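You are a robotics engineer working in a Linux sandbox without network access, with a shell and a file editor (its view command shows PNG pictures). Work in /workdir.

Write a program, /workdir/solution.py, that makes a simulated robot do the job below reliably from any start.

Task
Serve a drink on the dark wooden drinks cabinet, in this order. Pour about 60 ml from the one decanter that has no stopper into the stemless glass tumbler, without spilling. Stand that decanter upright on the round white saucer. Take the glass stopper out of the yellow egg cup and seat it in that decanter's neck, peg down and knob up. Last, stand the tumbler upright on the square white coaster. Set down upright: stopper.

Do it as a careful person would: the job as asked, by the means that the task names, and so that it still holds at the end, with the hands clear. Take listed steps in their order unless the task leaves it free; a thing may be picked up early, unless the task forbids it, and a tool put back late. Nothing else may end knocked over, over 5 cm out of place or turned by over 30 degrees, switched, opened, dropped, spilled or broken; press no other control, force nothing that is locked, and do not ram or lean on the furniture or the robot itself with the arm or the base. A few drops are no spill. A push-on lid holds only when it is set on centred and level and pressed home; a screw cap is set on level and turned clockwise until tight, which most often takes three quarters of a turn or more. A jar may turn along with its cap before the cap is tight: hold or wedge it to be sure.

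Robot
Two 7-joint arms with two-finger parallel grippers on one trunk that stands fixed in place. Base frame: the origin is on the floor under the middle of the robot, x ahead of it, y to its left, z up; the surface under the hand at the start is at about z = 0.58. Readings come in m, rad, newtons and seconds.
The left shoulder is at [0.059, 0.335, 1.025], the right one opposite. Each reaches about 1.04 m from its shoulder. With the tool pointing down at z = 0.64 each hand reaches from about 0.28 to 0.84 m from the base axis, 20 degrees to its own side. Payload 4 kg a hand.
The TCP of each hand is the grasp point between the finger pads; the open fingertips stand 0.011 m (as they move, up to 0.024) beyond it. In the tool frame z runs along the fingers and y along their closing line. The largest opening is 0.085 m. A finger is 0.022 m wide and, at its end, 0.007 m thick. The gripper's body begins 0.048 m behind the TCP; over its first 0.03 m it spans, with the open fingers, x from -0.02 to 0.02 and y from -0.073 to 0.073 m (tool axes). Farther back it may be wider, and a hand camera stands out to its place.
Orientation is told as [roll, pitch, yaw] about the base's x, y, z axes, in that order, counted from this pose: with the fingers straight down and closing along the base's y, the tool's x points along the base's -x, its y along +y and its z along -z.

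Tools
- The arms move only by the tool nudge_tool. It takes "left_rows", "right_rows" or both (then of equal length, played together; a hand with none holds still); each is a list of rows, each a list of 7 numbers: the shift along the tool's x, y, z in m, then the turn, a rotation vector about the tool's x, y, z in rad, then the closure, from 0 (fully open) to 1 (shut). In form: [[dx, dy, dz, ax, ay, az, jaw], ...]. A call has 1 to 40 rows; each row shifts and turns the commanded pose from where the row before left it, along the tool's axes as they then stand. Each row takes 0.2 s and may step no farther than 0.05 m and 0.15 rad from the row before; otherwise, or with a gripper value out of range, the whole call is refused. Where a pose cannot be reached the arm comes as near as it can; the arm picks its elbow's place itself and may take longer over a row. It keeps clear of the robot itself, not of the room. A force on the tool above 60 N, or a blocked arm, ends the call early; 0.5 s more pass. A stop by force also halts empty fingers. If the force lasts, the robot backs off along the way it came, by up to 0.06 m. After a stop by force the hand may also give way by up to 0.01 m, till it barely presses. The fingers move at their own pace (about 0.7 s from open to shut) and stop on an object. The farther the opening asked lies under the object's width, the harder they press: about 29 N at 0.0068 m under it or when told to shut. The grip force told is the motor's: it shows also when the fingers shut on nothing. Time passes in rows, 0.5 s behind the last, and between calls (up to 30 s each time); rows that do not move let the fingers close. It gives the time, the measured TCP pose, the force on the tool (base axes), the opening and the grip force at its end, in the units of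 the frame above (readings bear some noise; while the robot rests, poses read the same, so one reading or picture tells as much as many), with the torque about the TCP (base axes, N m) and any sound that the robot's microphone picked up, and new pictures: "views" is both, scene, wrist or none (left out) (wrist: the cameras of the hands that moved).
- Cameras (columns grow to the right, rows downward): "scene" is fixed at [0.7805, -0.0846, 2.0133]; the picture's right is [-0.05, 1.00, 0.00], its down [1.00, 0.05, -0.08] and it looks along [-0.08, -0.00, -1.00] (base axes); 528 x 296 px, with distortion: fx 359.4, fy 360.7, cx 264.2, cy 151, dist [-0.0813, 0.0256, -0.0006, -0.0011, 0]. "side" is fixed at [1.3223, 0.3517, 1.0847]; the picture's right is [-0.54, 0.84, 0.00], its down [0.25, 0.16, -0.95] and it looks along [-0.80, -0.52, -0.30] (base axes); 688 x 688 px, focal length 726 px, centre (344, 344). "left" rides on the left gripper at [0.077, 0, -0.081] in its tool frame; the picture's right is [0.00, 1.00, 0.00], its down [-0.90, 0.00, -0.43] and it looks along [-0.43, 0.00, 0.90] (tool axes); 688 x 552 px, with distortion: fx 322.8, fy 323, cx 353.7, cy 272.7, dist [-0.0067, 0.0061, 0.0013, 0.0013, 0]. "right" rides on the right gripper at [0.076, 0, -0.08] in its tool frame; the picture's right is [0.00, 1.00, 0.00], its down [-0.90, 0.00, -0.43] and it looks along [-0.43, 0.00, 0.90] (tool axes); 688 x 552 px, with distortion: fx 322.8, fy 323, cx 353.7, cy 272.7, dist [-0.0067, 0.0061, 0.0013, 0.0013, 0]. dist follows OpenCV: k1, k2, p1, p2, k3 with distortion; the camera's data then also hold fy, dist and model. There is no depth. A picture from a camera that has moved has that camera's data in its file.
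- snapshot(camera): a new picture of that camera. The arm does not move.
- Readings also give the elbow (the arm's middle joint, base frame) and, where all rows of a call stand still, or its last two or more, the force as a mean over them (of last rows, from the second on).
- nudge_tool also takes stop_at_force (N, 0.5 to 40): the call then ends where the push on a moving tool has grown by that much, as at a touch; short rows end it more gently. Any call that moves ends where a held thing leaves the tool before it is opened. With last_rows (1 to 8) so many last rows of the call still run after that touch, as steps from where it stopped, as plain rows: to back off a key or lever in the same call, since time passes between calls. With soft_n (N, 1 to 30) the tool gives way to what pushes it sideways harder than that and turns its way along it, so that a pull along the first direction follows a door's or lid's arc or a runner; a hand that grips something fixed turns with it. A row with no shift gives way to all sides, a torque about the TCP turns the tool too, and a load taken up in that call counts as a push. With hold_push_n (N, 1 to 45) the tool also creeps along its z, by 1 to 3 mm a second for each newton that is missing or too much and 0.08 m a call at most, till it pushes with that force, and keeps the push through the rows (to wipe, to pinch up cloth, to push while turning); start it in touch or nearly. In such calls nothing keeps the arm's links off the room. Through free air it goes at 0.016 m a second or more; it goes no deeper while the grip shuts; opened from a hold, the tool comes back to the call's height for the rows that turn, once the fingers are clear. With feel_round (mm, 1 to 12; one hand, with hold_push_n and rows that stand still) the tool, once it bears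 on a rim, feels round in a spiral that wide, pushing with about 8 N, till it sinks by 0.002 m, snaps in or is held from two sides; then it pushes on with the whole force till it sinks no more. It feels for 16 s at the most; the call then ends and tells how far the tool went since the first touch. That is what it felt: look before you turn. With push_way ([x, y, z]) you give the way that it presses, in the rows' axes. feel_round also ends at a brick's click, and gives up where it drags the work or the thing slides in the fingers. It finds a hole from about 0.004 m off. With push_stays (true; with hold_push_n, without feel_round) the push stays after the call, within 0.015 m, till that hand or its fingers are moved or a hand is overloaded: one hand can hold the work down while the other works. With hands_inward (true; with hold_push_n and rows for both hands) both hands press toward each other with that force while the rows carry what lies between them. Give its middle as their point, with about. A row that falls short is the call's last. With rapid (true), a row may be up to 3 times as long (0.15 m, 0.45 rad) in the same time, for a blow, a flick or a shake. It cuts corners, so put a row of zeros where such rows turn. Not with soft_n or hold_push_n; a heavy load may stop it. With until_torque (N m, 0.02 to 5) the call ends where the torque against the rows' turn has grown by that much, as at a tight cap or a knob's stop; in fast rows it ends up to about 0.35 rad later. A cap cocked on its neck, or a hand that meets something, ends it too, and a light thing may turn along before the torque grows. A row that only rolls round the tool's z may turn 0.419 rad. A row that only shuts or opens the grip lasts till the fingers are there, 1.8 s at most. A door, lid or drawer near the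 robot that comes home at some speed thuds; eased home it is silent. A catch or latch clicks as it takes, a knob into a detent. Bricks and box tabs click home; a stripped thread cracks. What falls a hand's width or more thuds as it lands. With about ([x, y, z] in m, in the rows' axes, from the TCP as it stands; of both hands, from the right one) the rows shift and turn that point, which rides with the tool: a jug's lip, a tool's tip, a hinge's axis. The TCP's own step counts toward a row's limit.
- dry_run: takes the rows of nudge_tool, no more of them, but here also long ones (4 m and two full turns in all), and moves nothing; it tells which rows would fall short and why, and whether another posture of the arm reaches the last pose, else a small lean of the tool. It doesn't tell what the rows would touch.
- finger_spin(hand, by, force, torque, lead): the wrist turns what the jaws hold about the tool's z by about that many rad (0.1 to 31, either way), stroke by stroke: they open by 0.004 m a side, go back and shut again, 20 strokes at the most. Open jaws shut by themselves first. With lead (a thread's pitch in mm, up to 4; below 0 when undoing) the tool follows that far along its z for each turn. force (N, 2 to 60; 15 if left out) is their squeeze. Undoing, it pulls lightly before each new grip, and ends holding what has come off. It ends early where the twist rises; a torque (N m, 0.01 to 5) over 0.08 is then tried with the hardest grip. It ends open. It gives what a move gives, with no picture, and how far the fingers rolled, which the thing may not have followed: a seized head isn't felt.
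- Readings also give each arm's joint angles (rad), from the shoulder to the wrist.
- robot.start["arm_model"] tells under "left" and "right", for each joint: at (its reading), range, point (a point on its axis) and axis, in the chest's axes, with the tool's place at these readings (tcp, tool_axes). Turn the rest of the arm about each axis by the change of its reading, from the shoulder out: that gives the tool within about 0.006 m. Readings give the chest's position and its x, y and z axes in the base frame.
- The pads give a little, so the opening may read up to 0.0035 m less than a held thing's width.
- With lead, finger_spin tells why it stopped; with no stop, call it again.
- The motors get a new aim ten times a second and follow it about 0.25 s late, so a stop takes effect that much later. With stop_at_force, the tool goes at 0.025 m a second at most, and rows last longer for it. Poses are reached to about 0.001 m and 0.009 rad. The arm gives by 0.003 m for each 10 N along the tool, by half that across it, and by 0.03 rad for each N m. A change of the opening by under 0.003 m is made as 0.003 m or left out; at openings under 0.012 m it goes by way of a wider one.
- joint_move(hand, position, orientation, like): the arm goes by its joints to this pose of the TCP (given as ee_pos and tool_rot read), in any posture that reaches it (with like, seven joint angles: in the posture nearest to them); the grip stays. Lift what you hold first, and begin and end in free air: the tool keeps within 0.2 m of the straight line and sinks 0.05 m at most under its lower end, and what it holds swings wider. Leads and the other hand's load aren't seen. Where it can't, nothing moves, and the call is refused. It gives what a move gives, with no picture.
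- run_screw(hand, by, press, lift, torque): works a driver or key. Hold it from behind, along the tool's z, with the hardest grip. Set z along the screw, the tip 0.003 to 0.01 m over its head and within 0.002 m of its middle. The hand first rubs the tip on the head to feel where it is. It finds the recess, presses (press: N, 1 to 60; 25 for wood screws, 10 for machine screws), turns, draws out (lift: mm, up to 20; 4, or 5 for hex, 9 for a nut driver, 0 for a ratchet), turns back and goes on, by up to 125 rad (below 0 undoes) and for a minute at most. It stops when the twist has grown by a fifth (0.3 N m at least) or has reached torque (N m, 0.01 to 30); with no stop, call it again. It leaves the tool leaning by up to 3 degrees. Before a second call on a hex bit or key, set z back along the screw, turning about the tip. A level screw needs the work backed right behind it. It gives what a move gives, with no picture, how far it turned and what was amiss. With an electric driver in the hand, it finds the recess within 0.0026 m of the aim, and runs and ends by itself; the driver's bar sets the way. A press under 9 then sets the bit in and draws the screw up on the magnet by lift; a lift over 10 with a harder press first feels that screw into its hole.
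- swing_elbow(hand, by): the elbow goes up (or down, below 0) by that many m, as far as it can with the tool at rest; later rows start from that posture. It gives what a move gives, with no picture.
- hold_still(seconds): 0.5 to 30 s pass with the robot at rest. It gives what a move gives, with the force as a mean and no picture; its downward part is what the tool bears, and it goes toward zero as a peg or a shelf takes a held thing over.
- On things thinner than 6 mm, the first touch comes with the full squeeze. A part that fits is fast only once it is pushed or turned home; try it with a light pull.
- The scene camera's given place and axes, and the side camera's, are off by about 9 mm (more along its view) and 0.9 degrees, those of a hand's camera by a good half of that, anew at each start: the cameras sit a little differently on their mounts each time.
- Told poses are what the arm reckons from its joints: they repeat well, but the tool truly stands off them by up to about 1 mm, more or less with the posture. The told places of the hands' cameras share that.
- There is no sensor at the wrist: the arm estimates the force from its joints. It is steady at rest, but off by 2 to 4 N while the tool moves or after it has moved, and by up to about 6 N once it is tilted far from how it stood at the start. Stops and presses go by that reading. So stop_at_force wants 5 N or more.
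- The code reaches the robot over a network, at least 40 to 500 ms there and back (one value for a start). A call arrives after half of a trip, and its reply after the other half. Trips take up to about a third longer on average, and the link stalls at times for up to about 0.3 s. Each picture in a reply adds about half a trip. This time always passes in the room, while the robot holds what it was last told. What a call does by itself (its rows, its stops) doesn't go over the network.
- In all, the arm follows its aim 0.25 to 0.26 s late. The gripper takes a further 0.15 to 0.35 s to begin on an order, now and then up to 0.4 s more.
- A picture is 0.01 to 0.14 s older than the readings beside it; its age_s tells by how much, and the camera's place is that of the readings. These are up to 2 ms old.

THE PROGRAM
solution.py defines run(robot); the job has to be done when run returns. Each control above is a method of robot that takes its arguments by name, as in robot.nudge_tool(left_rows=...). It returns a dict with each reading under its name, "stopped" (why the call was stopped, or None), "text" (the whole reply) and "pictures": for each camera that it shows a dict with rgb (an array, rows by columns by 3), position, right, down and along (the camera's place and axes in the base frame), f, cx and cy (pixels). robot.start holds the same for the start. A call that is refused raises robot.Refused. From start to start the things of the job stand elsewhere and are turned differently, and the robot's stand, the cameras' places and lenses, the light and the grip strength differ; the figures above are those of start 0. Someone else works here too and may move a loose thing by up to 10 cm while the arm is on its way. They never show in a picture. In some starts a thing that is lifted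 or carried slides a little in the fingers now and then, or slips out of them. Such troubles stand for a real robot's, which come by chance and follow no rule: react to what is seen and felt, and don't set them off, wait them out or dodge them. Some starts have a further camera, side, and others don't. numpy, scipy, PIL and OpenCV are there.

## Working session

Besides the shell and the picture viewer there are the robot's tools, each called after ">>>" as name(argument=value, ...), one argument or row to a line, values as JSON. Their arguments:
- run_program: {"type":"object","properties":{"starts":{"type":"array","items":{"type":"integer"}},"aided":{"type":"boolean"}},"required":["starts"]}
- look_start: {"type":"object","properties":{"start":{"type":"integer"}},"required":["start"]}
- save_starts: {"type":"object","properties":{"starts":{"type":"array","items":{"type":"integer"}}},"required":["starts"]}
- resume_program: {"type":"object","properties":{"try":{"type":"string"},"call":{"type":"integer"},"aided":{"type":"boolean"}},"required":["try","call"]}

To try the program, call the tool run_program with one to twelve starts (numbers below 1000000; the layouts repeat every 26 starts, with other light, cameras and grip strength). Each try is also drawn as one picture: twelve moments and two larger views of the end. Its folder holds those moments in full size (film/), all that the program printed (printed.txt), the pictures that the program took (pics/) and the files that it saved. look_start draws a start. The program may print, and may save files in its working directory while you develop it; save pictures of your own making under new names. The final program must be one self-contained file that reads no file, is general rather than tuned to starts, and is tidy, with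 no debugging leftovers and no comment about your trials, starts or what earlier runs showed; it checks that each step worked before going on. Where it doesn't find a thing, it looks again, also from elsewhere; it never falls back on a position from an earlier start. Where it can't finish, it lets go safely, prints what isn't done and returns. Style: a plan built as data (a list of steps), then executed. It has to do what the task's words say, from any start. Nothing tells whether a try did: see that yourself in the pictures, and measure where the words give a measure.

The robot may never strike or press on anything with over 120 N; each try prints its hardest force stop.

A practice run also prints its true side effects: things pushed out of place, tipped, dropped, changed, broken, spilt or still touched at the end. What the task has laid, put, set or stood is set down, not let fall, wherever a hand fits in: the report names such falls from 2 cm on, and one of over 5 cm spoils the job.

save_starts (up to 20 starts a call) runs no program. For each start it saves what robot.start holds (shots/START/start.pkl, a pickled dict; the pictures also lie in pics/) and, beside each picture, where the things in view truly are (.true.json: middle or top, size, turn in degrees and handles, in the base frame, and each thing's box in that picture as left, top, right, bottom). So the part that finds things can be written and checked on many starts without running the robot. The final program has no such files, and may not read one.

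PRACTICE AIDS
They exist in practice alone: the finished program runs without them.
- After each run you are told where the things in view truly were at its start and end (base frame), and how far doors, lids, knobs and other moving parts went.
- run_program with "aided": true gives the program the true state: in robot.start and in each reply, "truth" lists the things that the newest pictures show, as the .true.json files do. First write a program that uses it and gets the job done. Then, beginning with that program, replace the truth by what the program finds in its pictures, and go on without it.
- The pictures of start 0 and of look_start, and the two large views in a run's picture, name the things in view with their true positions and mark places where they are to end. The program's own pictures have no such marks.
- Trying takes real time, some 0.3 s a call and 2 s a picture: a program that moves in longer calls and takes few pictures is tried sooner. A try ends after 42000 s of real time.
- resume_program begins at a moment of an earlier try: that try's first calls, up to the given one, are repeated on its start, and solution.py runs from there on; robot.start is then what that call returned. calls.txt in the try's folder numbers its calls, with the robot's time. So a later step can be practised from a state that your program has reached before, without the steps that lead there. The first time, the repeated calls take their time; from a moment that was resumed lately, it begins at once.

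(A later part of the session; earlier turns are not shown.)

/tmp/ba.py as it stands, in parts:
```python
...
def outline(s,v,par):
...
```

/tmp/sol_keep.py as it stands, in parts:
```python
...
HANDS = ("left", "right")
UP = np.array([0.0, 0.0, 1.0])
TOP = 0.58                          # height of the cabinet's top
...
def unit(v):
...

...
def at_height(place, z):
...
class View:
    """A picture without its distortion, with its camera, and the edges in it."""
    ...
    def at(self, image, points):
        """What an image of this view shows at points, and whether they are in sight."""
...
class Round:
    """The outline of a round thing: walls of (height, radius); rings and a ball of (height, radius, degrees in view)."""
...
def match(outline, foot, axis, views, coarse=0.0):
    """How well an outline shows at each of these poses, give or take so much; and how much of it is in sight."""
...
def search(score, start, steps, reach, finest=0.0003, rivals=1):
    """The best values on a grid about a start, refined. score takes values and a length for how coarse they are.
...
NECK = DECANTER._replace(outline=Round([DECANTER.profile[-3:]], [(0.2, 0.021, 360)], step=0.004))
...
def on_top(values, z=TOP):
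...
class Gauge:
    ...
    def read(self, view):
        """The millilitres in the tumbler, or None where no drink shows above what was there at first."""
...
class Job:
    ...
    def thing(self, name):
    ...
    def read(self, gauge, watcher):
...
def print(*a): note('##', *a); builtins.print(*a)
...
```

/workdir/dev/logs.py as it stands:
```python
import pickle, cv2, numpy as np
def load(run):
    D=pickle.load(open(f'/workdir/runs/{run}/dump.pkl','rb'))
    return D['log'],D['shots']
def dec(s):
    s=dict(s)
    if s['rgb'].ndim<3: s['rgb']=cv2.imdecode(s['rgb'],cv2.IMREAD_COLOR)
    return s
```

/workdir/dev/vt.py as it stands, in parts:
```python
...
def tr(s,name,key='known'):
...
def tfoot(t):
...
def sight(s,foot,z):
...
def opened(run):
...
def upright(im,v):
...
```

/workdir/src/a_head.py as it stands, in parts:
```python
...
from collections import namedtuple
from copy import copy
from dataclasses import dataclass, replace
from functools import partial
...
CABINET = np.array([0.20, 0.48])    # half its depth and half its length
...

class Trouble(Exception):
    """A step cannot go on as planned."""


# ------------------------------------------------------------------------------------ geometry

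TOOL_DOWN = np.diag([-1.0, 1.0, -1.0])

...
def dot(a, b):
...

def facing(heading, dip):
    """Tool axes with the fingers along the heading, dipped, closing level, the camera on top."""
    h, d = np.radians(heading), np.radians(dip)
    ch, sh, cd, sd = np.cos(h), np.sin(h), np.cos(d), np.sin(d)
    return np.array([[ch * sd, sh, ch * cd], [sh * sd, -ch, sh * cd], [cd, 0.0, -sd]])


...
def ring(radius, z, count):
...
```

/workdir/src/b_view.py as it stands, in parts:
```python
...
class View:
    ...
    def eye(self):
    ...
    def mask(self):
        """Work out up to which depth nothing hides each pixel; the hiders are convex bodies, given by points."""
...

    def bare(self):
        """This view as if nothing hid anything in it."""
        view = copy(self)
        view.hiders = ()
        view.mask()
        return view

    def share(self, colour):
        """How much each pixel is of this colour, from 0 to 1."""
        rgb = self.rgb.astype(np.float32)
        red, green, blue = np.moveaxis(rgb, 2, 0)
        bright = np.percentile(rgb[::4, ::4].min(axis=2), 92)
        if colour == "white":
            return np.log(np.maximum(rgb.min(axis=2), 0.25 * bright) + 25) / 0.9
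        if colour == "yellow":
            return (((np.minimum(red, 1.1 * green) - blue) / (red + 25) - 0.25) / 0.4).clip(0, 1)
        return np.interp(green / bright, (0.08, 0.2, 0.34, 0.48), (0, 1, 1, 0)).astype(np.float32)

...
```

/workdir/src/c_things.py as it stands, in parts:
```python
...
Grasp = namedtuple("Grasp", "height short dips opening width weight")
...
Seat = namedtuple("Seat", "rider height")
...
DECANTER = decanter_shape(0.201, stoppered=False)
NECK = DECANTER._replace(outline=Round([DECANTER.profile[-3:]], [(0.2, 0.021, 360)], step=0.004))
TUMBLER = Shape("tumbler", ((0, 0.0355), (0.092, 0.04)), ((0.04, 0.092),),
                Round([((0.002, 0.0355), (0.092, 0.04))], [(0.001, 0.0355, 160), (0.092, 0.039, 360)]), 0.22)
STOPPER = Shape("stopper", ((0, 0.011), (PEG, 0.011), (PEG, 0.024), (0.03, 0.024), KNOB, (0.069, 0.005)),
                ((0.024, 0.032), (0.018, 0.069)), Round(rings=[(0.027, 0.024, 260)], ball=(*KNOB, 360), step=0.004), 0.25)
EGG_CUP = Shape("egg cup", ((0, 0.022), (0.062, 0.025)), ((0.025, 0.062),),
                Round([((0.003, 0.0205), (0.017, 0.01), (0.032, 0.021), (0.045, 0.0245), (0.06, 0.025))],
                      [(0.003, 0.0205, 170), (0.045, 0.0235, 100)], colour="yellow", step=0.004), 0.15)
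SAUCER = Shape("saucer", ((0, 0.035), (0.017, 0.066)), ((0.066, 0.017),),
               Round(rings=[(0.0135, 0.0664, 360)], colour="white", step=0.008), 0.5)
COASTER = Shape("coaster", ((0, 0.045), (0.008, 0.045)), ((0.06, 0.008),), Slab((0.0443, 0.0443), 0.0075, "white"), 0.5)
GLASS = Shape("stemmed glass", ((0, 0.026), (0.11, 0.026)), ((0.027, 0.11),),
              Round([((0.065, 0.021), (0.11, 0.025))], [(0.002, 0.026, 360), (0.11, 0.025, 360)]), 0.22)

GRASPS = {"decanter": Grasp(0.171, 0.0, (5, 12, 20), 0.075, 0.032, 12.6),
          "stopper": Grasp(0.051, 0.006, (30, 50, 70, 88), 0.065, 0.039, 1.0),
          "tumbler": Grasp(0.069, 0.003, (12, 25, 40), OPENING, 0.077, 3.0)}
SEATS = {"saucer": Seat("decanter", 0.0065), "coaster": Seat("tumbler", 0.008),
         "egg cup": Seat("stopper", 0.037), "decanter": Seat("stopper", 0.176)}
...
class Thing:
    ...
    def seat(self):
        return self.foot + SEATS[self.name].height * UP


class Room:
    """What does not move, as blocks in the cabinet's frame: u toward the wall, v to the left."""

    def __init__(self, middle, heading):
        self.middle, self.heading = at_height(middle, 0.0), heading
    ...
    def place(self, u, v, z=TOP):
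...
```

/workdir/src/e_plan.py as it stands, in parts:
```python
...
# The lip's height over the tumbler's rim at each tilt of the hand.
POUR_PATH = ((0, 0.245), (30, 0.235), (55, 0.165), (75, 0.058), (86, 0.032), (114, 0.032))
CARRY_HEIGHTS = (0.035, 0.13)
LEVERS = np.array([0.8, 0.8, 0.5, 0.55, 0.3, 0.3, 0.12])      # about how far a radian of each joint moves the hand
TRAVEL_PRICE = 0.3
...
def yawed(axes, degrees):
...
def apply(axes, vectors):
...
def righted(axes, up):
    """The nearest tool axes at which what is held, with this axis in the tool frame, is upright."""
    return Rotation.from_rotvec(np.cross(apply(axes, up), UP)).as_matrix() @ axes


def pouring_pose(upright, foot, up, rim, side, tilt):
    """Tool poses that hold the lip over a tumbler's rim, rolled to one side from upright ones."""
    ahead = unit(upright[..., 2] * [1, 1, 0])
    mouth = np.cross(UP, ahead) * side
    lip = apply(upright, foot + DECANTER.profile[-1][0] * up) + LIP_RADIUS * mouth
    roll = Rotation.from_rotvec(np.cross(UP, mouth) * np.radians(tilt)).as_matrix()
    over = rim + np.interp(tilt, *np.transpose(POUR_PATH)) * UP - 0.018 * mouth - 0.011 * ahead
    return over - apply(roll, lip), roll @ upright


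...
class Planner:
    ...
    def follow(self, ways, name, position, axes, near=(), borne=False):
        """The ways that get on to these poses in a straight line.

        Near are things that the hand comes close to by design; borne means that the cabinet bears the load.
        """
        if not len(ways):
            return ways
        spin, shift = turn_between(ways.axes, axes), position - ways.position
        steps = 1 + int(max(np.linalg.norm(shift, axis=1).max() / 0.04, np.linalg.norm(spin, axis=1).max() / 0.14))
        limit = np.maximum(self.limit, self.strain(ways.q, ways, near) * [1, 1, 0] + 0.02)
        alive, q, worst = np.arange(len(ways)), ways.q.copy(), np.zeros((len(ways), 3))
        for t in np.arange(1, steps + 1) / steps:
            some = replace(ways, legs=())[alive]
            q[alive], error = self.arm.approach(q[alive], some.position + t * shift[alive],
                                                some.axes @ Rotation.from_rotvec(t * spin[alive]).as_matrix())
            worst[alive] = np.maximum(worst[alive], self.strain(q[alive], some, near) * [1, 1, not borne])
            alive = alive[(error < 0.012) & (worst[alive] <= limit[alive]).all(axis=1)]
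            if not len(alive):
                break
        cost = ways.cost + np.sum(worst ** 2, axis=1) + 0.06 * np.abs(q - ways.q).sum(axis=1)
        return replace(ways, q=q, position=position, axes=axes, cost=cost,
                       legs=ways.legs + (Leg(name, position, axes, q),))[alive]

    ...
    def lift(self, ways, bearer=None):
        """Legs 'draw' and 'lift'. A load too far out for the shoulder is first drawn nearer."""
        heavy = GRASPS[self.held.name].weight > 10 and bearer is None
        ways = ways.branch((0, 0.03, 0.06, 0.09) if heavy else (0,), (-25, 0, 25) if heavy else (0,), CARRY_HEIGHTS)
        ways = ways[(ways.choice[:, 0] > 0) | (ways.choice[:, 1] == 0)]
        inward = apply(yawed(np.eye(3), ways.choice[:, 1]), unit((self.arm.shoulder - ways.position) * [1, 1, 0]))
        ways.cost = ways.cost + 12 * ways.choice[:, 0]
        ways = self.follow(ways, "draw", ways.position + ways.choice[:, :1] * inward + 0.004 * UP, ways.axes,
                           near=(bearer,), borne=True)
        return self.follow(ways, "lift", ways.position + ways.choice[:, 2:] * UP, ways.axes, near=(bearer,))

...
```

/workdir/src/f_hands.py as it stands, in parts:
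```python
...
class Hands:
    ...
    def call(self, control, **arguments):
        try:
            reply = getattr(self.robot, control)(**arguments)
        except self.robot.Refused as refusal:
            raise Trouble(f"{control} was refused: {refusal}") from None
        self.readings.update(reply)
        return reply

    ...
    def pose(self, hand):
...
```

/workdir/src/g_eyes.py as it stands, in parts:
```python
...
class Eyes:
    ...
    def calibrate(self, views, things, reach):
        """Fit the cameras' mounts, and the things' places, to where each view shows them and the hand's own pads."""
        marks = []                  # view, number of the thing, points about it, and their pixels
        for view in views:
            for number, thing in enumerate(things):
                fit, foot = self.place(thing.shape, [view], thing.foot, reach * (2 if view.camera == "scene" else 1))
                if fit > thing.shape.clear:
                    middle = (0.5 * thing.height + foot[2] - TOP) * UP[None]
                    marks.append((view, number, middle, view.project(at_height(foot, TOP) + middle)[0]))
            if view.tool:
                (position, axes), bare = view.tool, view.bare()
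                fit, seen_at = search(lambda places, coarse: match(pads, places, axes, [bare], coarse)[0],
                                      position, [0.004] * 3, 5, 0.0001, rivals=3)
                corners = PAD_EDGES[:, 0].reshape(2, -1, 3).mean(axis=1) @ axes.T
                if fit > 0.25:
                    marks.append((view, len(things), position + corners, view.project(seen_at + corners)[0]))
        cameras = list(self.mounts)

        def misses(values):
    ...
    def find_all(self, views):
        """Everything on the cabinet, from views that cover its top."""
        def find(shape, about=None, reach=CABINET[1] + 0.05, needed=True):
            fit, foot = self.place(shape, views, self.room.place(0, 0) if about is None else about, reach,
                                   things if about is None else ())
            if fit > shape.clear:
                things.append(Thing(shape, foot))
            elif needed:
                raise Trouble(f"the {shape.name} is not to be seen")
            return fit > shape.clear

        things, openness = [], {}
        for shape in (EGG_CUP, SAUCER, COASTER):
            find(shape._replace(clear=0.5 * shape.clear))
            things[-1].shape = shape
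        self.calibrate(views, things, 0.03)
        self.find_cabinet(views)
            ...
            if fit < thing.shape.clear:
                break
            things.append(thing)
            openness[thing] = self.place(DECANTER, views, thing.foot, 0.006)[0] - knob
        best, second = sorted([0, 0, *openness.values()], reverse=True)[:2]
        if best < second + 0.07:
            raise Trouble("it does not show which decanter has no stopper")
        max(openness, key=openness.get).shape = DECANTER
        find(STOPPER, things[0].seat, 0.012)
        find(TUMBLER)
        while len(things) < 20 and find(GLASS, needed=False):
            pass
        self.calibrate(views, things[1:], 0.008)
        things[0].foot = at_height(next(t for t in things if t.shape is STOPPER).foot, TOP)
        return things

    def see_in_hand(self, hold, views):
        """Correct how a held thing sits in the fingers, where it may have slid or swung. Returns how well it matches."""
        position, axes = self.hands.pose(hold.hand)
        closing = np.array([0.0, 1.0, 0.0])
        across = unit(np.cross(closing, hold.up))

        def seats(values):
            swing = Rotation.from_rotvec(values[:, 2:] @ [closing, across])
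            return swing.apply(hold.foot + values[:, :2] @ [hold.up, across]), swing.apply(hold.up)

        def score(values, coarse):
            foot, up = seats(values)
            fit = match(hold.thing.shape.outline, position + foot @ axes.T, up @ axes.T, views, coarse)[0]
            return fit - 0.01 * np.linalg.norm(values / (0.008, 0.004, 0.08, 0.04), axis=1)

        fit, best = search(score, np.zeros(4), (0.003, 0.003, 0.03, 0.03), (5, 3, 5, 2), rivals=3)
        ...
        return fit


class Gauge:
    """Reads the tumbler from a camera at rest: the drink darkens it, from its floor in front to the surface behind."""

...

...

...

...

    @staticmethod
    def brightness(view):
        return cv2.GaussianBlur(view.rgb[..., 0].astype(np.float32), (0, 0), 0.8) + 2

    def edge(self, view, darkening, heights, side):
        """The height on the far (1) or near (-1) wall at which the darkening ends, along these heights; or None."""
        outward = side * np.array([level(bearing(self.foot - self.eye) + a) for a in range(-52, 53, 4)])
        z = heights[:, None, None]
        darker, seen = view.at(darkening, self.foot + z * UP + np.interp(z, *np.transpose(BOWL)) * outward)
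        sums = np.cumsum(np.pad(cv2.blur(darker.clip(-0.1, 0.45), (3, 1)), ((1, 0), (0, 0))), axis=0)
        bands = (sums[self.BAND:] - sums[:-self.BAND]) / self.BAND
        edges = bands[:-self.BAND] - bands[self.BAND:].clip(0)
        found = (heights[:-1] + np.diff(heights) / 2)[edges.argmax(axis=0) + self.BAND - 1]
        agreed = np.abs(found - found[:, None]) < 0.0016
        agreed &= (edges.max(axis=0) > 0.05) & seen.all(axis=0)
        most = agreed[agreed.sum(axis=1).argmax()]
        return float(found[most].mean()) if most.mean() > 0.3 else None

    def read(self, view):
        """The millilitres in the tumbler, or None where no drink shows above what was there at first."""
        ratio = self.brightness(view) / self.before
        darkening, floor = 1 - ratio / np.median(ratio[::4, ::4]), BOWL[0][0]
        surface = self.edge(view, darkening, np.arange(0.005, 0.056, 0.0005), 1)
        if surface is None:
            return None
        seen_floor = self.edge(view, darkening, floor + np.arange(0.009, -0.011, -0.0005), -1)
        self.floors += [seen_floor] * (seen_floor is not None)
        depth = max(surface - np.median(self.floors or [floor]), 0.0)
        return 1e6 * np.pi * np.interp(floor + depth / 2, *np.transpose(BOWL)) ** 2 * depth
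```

View /tmp/a.png

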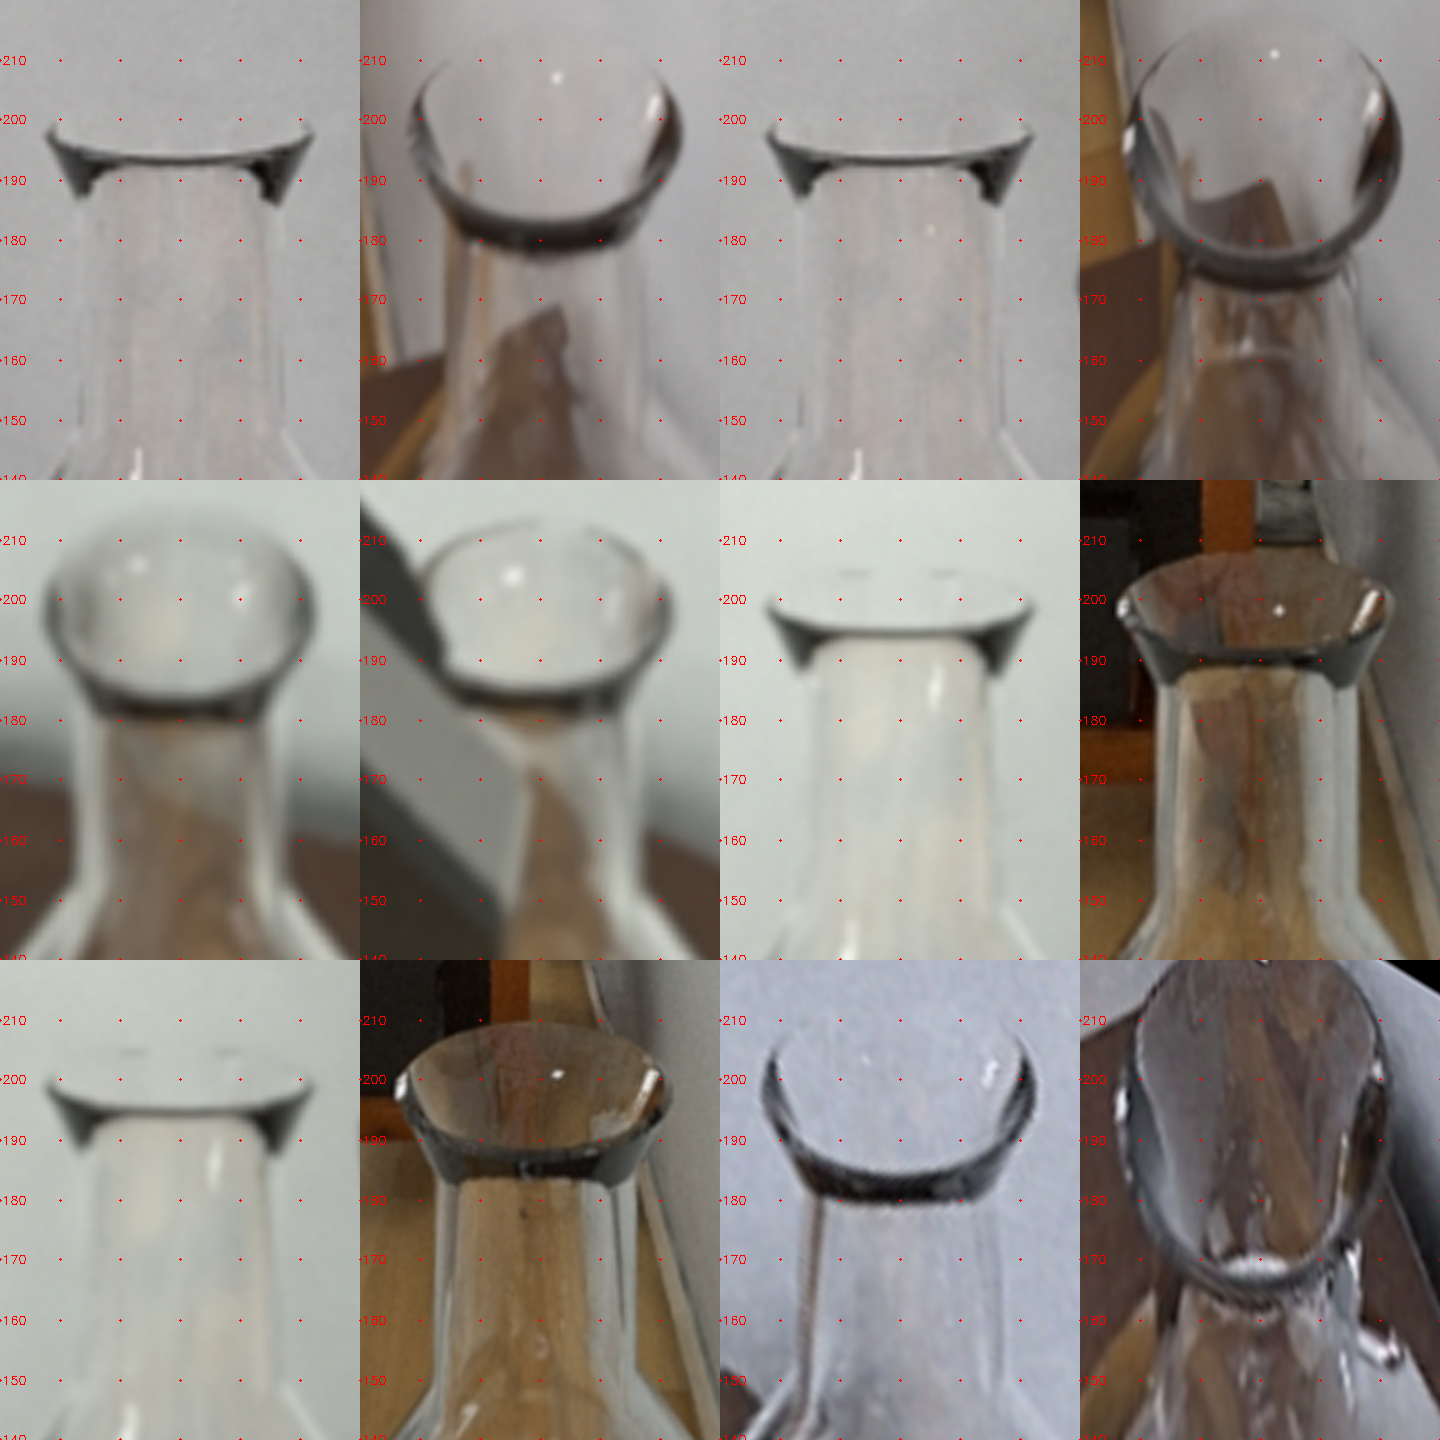

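```bash
cd /workdir && cat > /tmp/t8.py <<'E'
exec(open('/workdir/dev/vt.py').read())
np.set_printoptions(precision=1,suppress=True,linewidth=170)
old=View.share
def share(self,colour):
    if colour=='dark': return -np.log(self.rgb.astype(np.float32).mean(axis=2)+15)/0.7
    return old(self,colour)
View.share=share
class Flip:
    def __init__(s,o): s.o=o; s.colour=o.colour
    def __call__(s,*a): p,n,e=s.o(*a); return p,-n,e
side_=Round([((0.151,0.016),(0.187,0.016),(0.199,0.022))],step=0.003)
full=Round([((0.151,0.016),(0.187,0.016),(0.199,0.022))],[(0.199,0.0215,360)],step=0.004)
flare=Round([((0.188,0.0165),(0.198,0.0215))],colour='dark',step=0.002)
arc=Flip(Round(rings=[(0.1995,0.021,130)],colour='dark',step=0.003))
VAR={'old':[(NECK.outline,1)],'full':[(full,1)],'side':[(side_,1)],'side+arc':[(side_,1),(arc,0.4)],'full+arc':[(full,1),(arc,0.3)],'all':[(full,1),(arc,0.3),(flare,0.3)]}
def fit(parts,views,about,reach=4):
    return search(lambda v,c:sum(w*match(o,on_top(v,about[2]),UP,views,c)[0] for o,w in parts),about[:2],(0.003,0.003),reach,rivals=3)
if __name__=='__main__':
  res={k:[] for k in VAR}
  for run in ('011_start26','011_start27','011_start30'):
    L,S,H,E,view=opened(run)
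    for s in S:
        if s['camera'] in HANDS and s['tag'].startswith('take/ready') or ('survey' in s['tag'] and s['camera'] in HANDS):
            t=tr(s,'sherry decanter')
            if not t: continue
            s['mounts']=next(x['mounts'] for x in S if x['tag'].startswith('take'))
            v=view(s); f=tfoot(t[0]); d=sight(s,f,0.19)
            if d[0]<0.55 and d[2]>0.8 and v.at(v.depth,(f+0.19*UP)[None])[1][0]:
                a=unit((f-v.eye)*[1,1,0]); out=''
                for k,parts in VAR.items():
                    sc,b=fit(parts,[v],f); e=1000*(at_height(b,TOP)-f); e=np.array([np.cross(UP,a)@e,a@e]); res[k].append(e); out+=' |%5.1f %5.1f %.2f'%(*e,sc)
                print(run[-2:],'%3d'%s['call'],'%.2f %2.0f'%d[:2],out)
  for k in VAR: r=np.array(res[k]); print(k,np.median(r,0),np.sqrt((r**2).mean(0)))
E
python3 /tmp/t8.py
```

```text
26   6 0.50 27  |  1.1  -1.1 0.27 | -2.1   1.3 0.28 | -0.7  -0.8 0.23 | -0.6  -0.4 0.69 | -1.4   0.0 0.59 | -0.6  -0.3 0.82
26  15 0.51 26  | -1.6  -1.4 0.26 | -1.8   0.3 0.27 |  0.1  -2.4 0.22 |  0.2  -0.8 0.66 |  1.1  -0.5 0.57 |  0.3  -0.8 0.80
26  40 0.27 15  |  1.1  -4.1 0.21 |  1.1   0.8 0.21 |  0.9  -4.8 0.17 |  0.7  -2.2 0.48 |  1.0  -1.3 0.43 |  0.7  -1.7 0.67
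26  41 0.19 39  | -0.1  -0.3 0.28 | -0.6   0.4 0.31 | -0.3   0.6 0.38 | -0.3   1.2 0.61 | -0.5   1.1 0.48 | -0.6   1.1 0.65
26  44 0.28 15  |  0.3  -2.9 0.22 |  1.0   0.1 0.22 |  0.9  -5.2 0.18 |  0.5  -2.7 0.48 |  1.0  -1.8 0.44 |  0.8  -2.1 0.67
26  45 0.14 46  | -0.9   1.3 0.22 | -0.9   2.4 0.24 | -0.5   4.5 0.21 |  0.1   1.6 0.33 | -0.8   1.8 0.31 | -0.8   1.9 0.39
27   6 0.39 36  |  2.0  -1.5 0.36 |  0.4   1.1 0.38 |  0.7  -0.3 0.45 |  0.7  -0.4 0.72 |  0.2   0.3 0.57 |  0.0  -0.2 0.71
27  15 0.42 33  | -1.5  -0.6 0.34 | -0.3   2.6 0.34 |  1.1  -0.8 0.38 |  1.2  -0.9 0.64 | -0.3  -0.2 0.49 | -0.2   0.2 0.62
27  38 0.28 15  | -0.1   0.8 0.22 | -0.0   8.0 0.21 |  0.4  -1.1 0.22 |  0.2   0.9 0.48 |  0.3   3.1 0.38 |  0.2   2.5 0.60
27  39 0.19 23  |  2.1  -0.8 0.34 |  2.4   3.3 0.36 |  0.6  -2.6 0.58 |  0.8   0.9 0.63 |  1.9   2.0 0.44 |  0.4   3.3 0.48
27  42 0.28 15  | -0.0   1.5 0.22 |  0.1   8.6 0.20 |  0.4  -0.6 0.21 |  0.3   1.5 0.46 |  0.3   3.9 0.37 |  0.2   3.2 0.59
27  43 0.14 29  |  2.5   1.4 0.39 |  2.5   3.1 0.37 |  0.9  -2.5 0.46 |  1.9   1.5 0.59 |  2.4   2.8 0.43 |  0.6   2.2 0.53
30   6 0.39 36  | -1.0  -1.0 0.37 | -1.2   0.8 0.36 |  0.7  -0.9 0.40 |  0.6   0.1 0.82 |  0.8   0.2 0.65 |  0.8  -0.1 0.92
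30  15 0.32 54  |  0.9   0.5 0.32 |  0.5   1.2 0.38 |  1.5   1.2 0.29 |  1.6  -0.2 0.36 | -0.2  -0.1 0.40 | -0.6  -0.2 0.41
30  37 0.19 23  |  0.9  -0.6 0.35 |  1.0   3.0 0.35 |  0.3  -1.5 0.44 |  0.5   2.0 0.88 |  0.8   2.1 0.68 |  0.7   1.6 0.94
30  40 0.14 29  |  1.5   0.1 0.30 |  1.5   2.3 0.30 |  0.8   0.0 0.39 |  0.4   1.6 0.71 |  1.2   1.8 0.54 |  1.1   1.6 0.75
old [ 0.6 -0.6] [1.3 1.6]
full [0.2 1.8] [1.3 3.5]
side [ 0.6 -0.9] [0.7 2.5]
side+arc [0.5 0.5] [0.8 1.4]
full+arc [0.6 0.7] [1.1 1.8]
all [0.3 0.6] [0.6 1.8]
```

```bash
cd /workdir && cp -r src /tmp/src_ctx4 && python3 - <<'E'
import re
def sub(path, old, new, count=1):
    s=open(path).read(); assert old in s, (path, old[:60]); open(path,'w').write(s.replace(old,new,count))
b='src/b_view.py'
sub(b,'''    def bare(self):
        """This view as if nothing hid anything in it."""
        view = copy(self)
        view.hiders = ()
        view.mask()
''','''    def hidden_by(self, hiders):
        """This view with other hiders."""
        view = copy(self)
        view.hiders = hiders
        view.mask()
''')
sub(b,'''        if colour == "yellow":''','''        if colour in ("light", "dark"):
            return np.log(rgb.mean(axis=2) + 15) / (2.3 if colour == "light" else -2.3)
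        if colour == "yellow":''')
sub(b,'"""How much each pixel is of this colour, from 0 to 1."""','"""How much each pixel is of this colour; a clear difference is about 1."""')
c='src/c_things.py'
sub(c,'''NECK = DECANTER._replace(outline=Round([DECANTER.profile[-3:]], [(0.2, 0.021, 360)], step=0.004))
''','''# Its neck shows as edges, as a flare that is dark at both sides, and as a dark band under the front of the lip.
NECK = (Round([((0.151, 0.016), (0.187, 0.016), (0.199, 0.022))], [(0.1985, 0.0215, 360)], step=0.004),
        Round([((0.188, 0.0165), (0.198, 0.0215))], colour="dark", step=0.002),
        Round(rings=[(0.199, 0.021, 130)], colour="light", step=0.003))
''')
sub(c,'colour="white", step=0.008), 0.5)','colour="white", step=0.008), 0.3)')
sub(c,'0.0075, "white"), 0.5)','0.0075, "white"), 0.3)')
sub(c,'Grasp(0.171, 0.0, (5, 12, 20), 0.075','Grasp(0.173, 0.0, (0, 7), 0.075')
sub(c,'Seat("decanter", 0.0065)','Seat("decanter", 0.008)')
sub(c,'''        return self.foot + SEATS[self.name].height * UP
''','''        return self.foot + SEATS[self.name].height * UP

    def slices(self):
        """Convex bodies that make it up, as points about its foot."""
        rings = [ring(radius, z, 12) for z, radius in self.shape.profile]
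        return [np.vstack(pair) for pair in zip(rings, rings[1:])]
''')
a='src/a_head.py'
sub(a,'''def facing(heading, dip):''','''def swing_onto(a, b):
    """The least turn that takes the direction a onto b."""
    normal = np.cross(a, b)
    sine = np.linalg.norm(normal, axis=-1, keepdims=True)
    return Rotation.from_rotvec(normal / (sine + 1e-12) * np.arctan2(sine, dot(a, b)[..., None])).as_matrix()


def facing(heading, dip):''')
sub(a,'''class Trouble(Exception):
    """A step cannot go on as planned."""
''','''class Trouble(Exception):
    """A step cannot go on as planned."""


class Refusal(Trouble):
    """The robot would not make a call."""
''')
e='src/e_plan.py'
sub(e,'Rotation.from_rotvec(np.cross(apply(axes, up), UP)).as_matrix() @ axes','swing_onto(apply(axes, up), UP) @ axes')
sub(e,'(75, 0.058), (86, 0.032), (114, 0.032))','(75, 0.058), (86, 0.029), (94, 0.026), (114, 0.026))')
sub(e,'- 0.018 * mouth - 0.011 * ahead','- 0.018 * mouth - 0.009 * ahead')
sub(e,'''        ways = self.follow(ways, "draw", ways.position + ways.choice[:, :1] * inward + 0.004 * UP, ways.axes,
                           near=(bearer,), borne=True)
        return self.follow(ways, "lift", ways.position + ways.choice[:, 2:] * UP, ways.axes, near=(bearer,))''',
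'''        ways = self.follow(ways, "draw", ways.position + EASE * UP, ways.axes, near=(bearer,), borne=True)
        inward = apply(yawed(np.eye(3), ways.choice[:, 1]), unit((self.arm.shoulder - ways.position) * [1, 1, 0]))
        ways = self.follow(ways, "draw", ways.position + ways.choice[:, :1] * inward, ways.axes, near=(bearer,), borne=True)
        return self.follow(ways, "lift", ways.position + (ways.choice[:, 2:] - EASE) * UP, ways.axes, near=(bearer,))''')
sub(e,'''        inward = apply(yawed(np.eye(3), ways.choice[:, 1]), unit((self.arm.shoulder - ways.position) * [1, 1, 0]))
        ways.cost''','''        ways.cost''')
sub(e,'A load too far out for the shoulder is first drawn nearer."""','A load too far out for the shoulder is drawn nearer just over the top."""')
sub(e,'CARRY_HEIGHTS = (0.035, 0.13)\n','EASE, CARRY_HEIGHTS = 0.015, (0.035, 0.13)\n')
f='src/f_hands.py'
sub(f,'raise Trouble(f"{control} was refused','raise Refusal(f"{control} was refused')
g='src/g_eyes.py'
sub(g,'view.tool, view.bare()','view.tool, view.hidden_by(())')
s=open(g).read()
i=s.index('    def see_in_hand'); j=s.index('class Gauge')
s=s[:i]+'''    @staticmethod
    def under_neck(views, foot, reach):
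        """The place under the lip of the open decanter, which may lean; foot is where it matches as if upright."""
        def score(values, coarse):
            lips = on_top(values, foot[2] + 0.2)
            up = unit(lips - foot - 0.07 * UP)
            return sum(match(part, lips - 0.2 * up, up, views, coarse)[0] for part in NECK)

        return at_height(search(score, foot[:2], (0.003, 0.003), round(reach / 0.003), rivals=3)[1], foot[2])

    def see_in_hand(self, hold, views):
        """Correct how a held thing sits between the pads, where it may have slid or swung."""
        position, axes = self.hands.pose(hold.hand)
        closing = np.array([0.0, 1.0, 0.0])

        def seats(values):
            swing = Rotation.from_rotvec(values[:, 2:] * closing)
            return swing.apply(hold.foot + values[:, :2] @ [hold.up, np.cross(closing, hold.up)]), swing.apply(hold.up)

        def score(values, coarse):
            foot, up = seats(values)
            fit = match(hold.thing.shape.outline, position + foot @ axes.T, up @ axes.T, views, coarse)[0]
            return fit - 0.01 * np.linalg.norm(values / (0.008, 0.004, 0.08), axis=1)

        fit, best = search(score, np.zeros(3), (0.003, 0.003, 0.025), (6, 6, 9), rivals=3)
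        hold.foot, hold.up = (a[0] for a in seats(best[None]))
        return fit


'''+s[j:]
s=s.replace('''        def find(shape, about=None, reach=CABINET[1] + 0.05, needed=True):
            fit, foot = self.place(shape, views, self.room.place(0, 0) if about is None else about, reach,
                                   things if about is None else ())
            if fit > shape.clear:
                things.append(Thing(shape, foot))
            elif needed:
                raise Trouble(f"the {shape.name} is not to be seen")
            return fit > shape.clear

        things, openness = [], {}
        for shape in (EGG_CUP, SAUCER, COASTER):
            find(shape._replace(clear=0.5 * shape.clear))
            things[-1].shape = shape
''','''        def find(shape, least, bearer=None):
            fit, foot = (self.place(shape, views, bearer.seat, 0.012) if bearer else
                         self.place(shape, views, self.room.place(0, 0), CABINET[1] + 0.05, things))
            if fit < least:
                raise Trouble(f"the {shape.name} is not to be seen")
            things.append(Thing(shape, foot))

        things, openness = [], {}
        for shape in (EGG_CUP, SAUCER, COASTER):
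            find(shape, 0.5 * shape.clear)
''').replace('''        find(STOPPER, things[0].seat, 0.012)
        find(TUMBLER)
        while len(things) < 20 and find(GLASS, needed=False):
            pass
''','''        find(STOPPER, STOPPER.clear, bearer=things[0])
        find(TUMBLER, TUMBLER.clear)
        with suppress(Trouble):
            for _ in range(8):
                find(GLASS, GLASS.clear)
''').replace('if fit > thing.shape.clear:\n                    middle','if fit > thing.shape.clear * (1.6 if thing.shape.outline.colour == "white" else 1):\n                    middle')
open(g,'w').write(s)
sub(a,'from copy import copy\n','from contextlib import suppress\nfrom copy import copy\n')
E
cat > /tmp/t9.py <<'E'
exec(open('/workdir/dev/vt.py').read())
np.set_printoptions(precision=1,suppress=True,linewidth=170)
for run,groups in (('011_start27',[(255,256),(255,),(256,),(277,),(285,),(289,),(317,),(344,),tuple(range(296,313)),tuple(range(320,339))]),('011_start30',[(147,148),(156,157),(160,161),(185,186),tuple(range(188,203)),tuple(range(240,261)),tuple(range(280,302))]),('011_start26',[(144,145),tuple(range(146,165))])):
    L,S,H,E,view=opened(run)
    for g in groups:
        ss=[s for s in S if s['call'] in g and s['camera'] in HANDS]; V=[view(s) for s in ss]; t=tr(ss[-1],'sherry decanter')[0]; sa=np.array(tr(ss[-1],'saucer')[0]['top'])
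        fit,foot=E.place(DECANTER,V,at_height(sa,TOP+0.008),0.012); n=E.under_neck(V,foot,0.021)
        print(run[-2:],g[0],len(V),'fit %.2f'%fit,'body-centre',1000*(foot-t['centre'])[:2],'neck-centre',1000*(n-t['centre'])[:2],'centre-saucer',1000*(np.array(t['centre'])-sa)[:2],'tilt',t['tilt'],'-> %.1f mm'%(1.74*t['tilt']))
E
python3 /tmp/t9.py
```

```text
27 255 2 fit 0.34 body-centre [1.8 0.6] neck-centre [ 1.6 -2. ] centre-saucer [ 0. -2.] tilt 2 -> 3.5 mm
27 255 1 fit 0.30 body-centre [-2.  -5.7] neck-centre [  0.1 -10.1] centre-saucer [ 0. -2.] tilt 2 -> 3.5 mm
27 256 1 fit 0.37 body-centre [3.  1.1] neck-centre [ 3.6 -1.2] centre-saucer [ 0. -2.] tilt 2 -> 3.5 mm
27 277 1 fit 0.46 body-centre [4.  3.6] neck-centre [ 5.5 -0.4] centre-saucer [ 0. -2.] tilt 2 -> 3.5 mm
27 285 1 fit 0.43 body-centre [4.  3.5] neck-centre [ 5.4 -0.8] centre-saucer [ 0. -2.] tilt 2 -> 3.5 mm
27 289 1 fit 0.37 body-centre [-8.8 -5.7] neck-centre [ 0.9 -0.4] centre-saucer [ 0. -2.] tilt 2 -> 3.5 mm
27 317 1 fit 0.30 body-centre [ 8.9 -4. ] neck-centre [11.3 -6.7] centre-saucer [ 0. -2.] tilt 2 -> 3.5 mm
27 344 1 fit 0.35 body-centre [0.  0.2] neck-centre [ 3.9 -0.6] centre-saucer [ 0. -2.] tilt 2 -> 3.5 mm
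27 296 4 fit 0.42 body-centre [ 0.9 -0.8] neck-centre [ 2.4 -3.4] centre-saucer [ 0. -2.] tilt 2 -> 3.5 mm
27 320 4 fit 0.40 body-centre [-0.3  0.9] neck-centre [ 2.5 -3.9] centre-saucer [ 0. -2.] tilt 2 -> 3.5 mm
30 147 2 fit 0.28 body-centre [ 1.  -1.1] neck-centre [-0.4  8.8] centre-saucer [-1.  4.] tilt 4 -> 7.0 mm
30 156 2 fit 0.33 body-centre [ 1.8 -0.3] neck-centre [-1.2  7.1] centre-saucer [-1.  4.] tilt 4 -> 7.0 mm
30 160 2 fit 0.31 body-centre [ 0.  -4.1] neck-centre [-1.2  8. ] centre-saucer [-1.  4.] tilt 4 -> 7.0 mm
30 185 2 fit 0.31 body-centre [ 1.5 -3.4] neck-centre [-4.2  9. ] centre-saucer [ 1. -1.] tilt 6 -> 10.4 mm
30 188 4 fit 0.26 body-centre [-0.1 -2.4] neck-centre [-4.2  8.7] centre-saucer [ 1. -1.] tilt 6 -> 10.4 mm
30 240 4 fit 0.25 body-centre [ 1.4 -2.3] neck-centre [-3.5  8.5] centre-saucer [ 1. -1.] tilt 6 -> 10.4 mm
30 280 4 fit 0.27 body-centre [ 3.6 -6.1] neck-centre [-2.9  7.5] centre-saucer [ 1. -1.] tilt 6 -> 10.4 mm
26 144 2 fit 0.22 body-centre [-1.9  5. ] neck-centre [ -1.4 -16.3] centre-saucer [0. 7.] tilt 8 -> 13.9 mm
26 146 4 fit 0.22 body-centre [-0.6  4.2] neck-centre [  0.1 -15.1] centre-saucer [0. 7.] tilt 8 -> 13.9 mm
```

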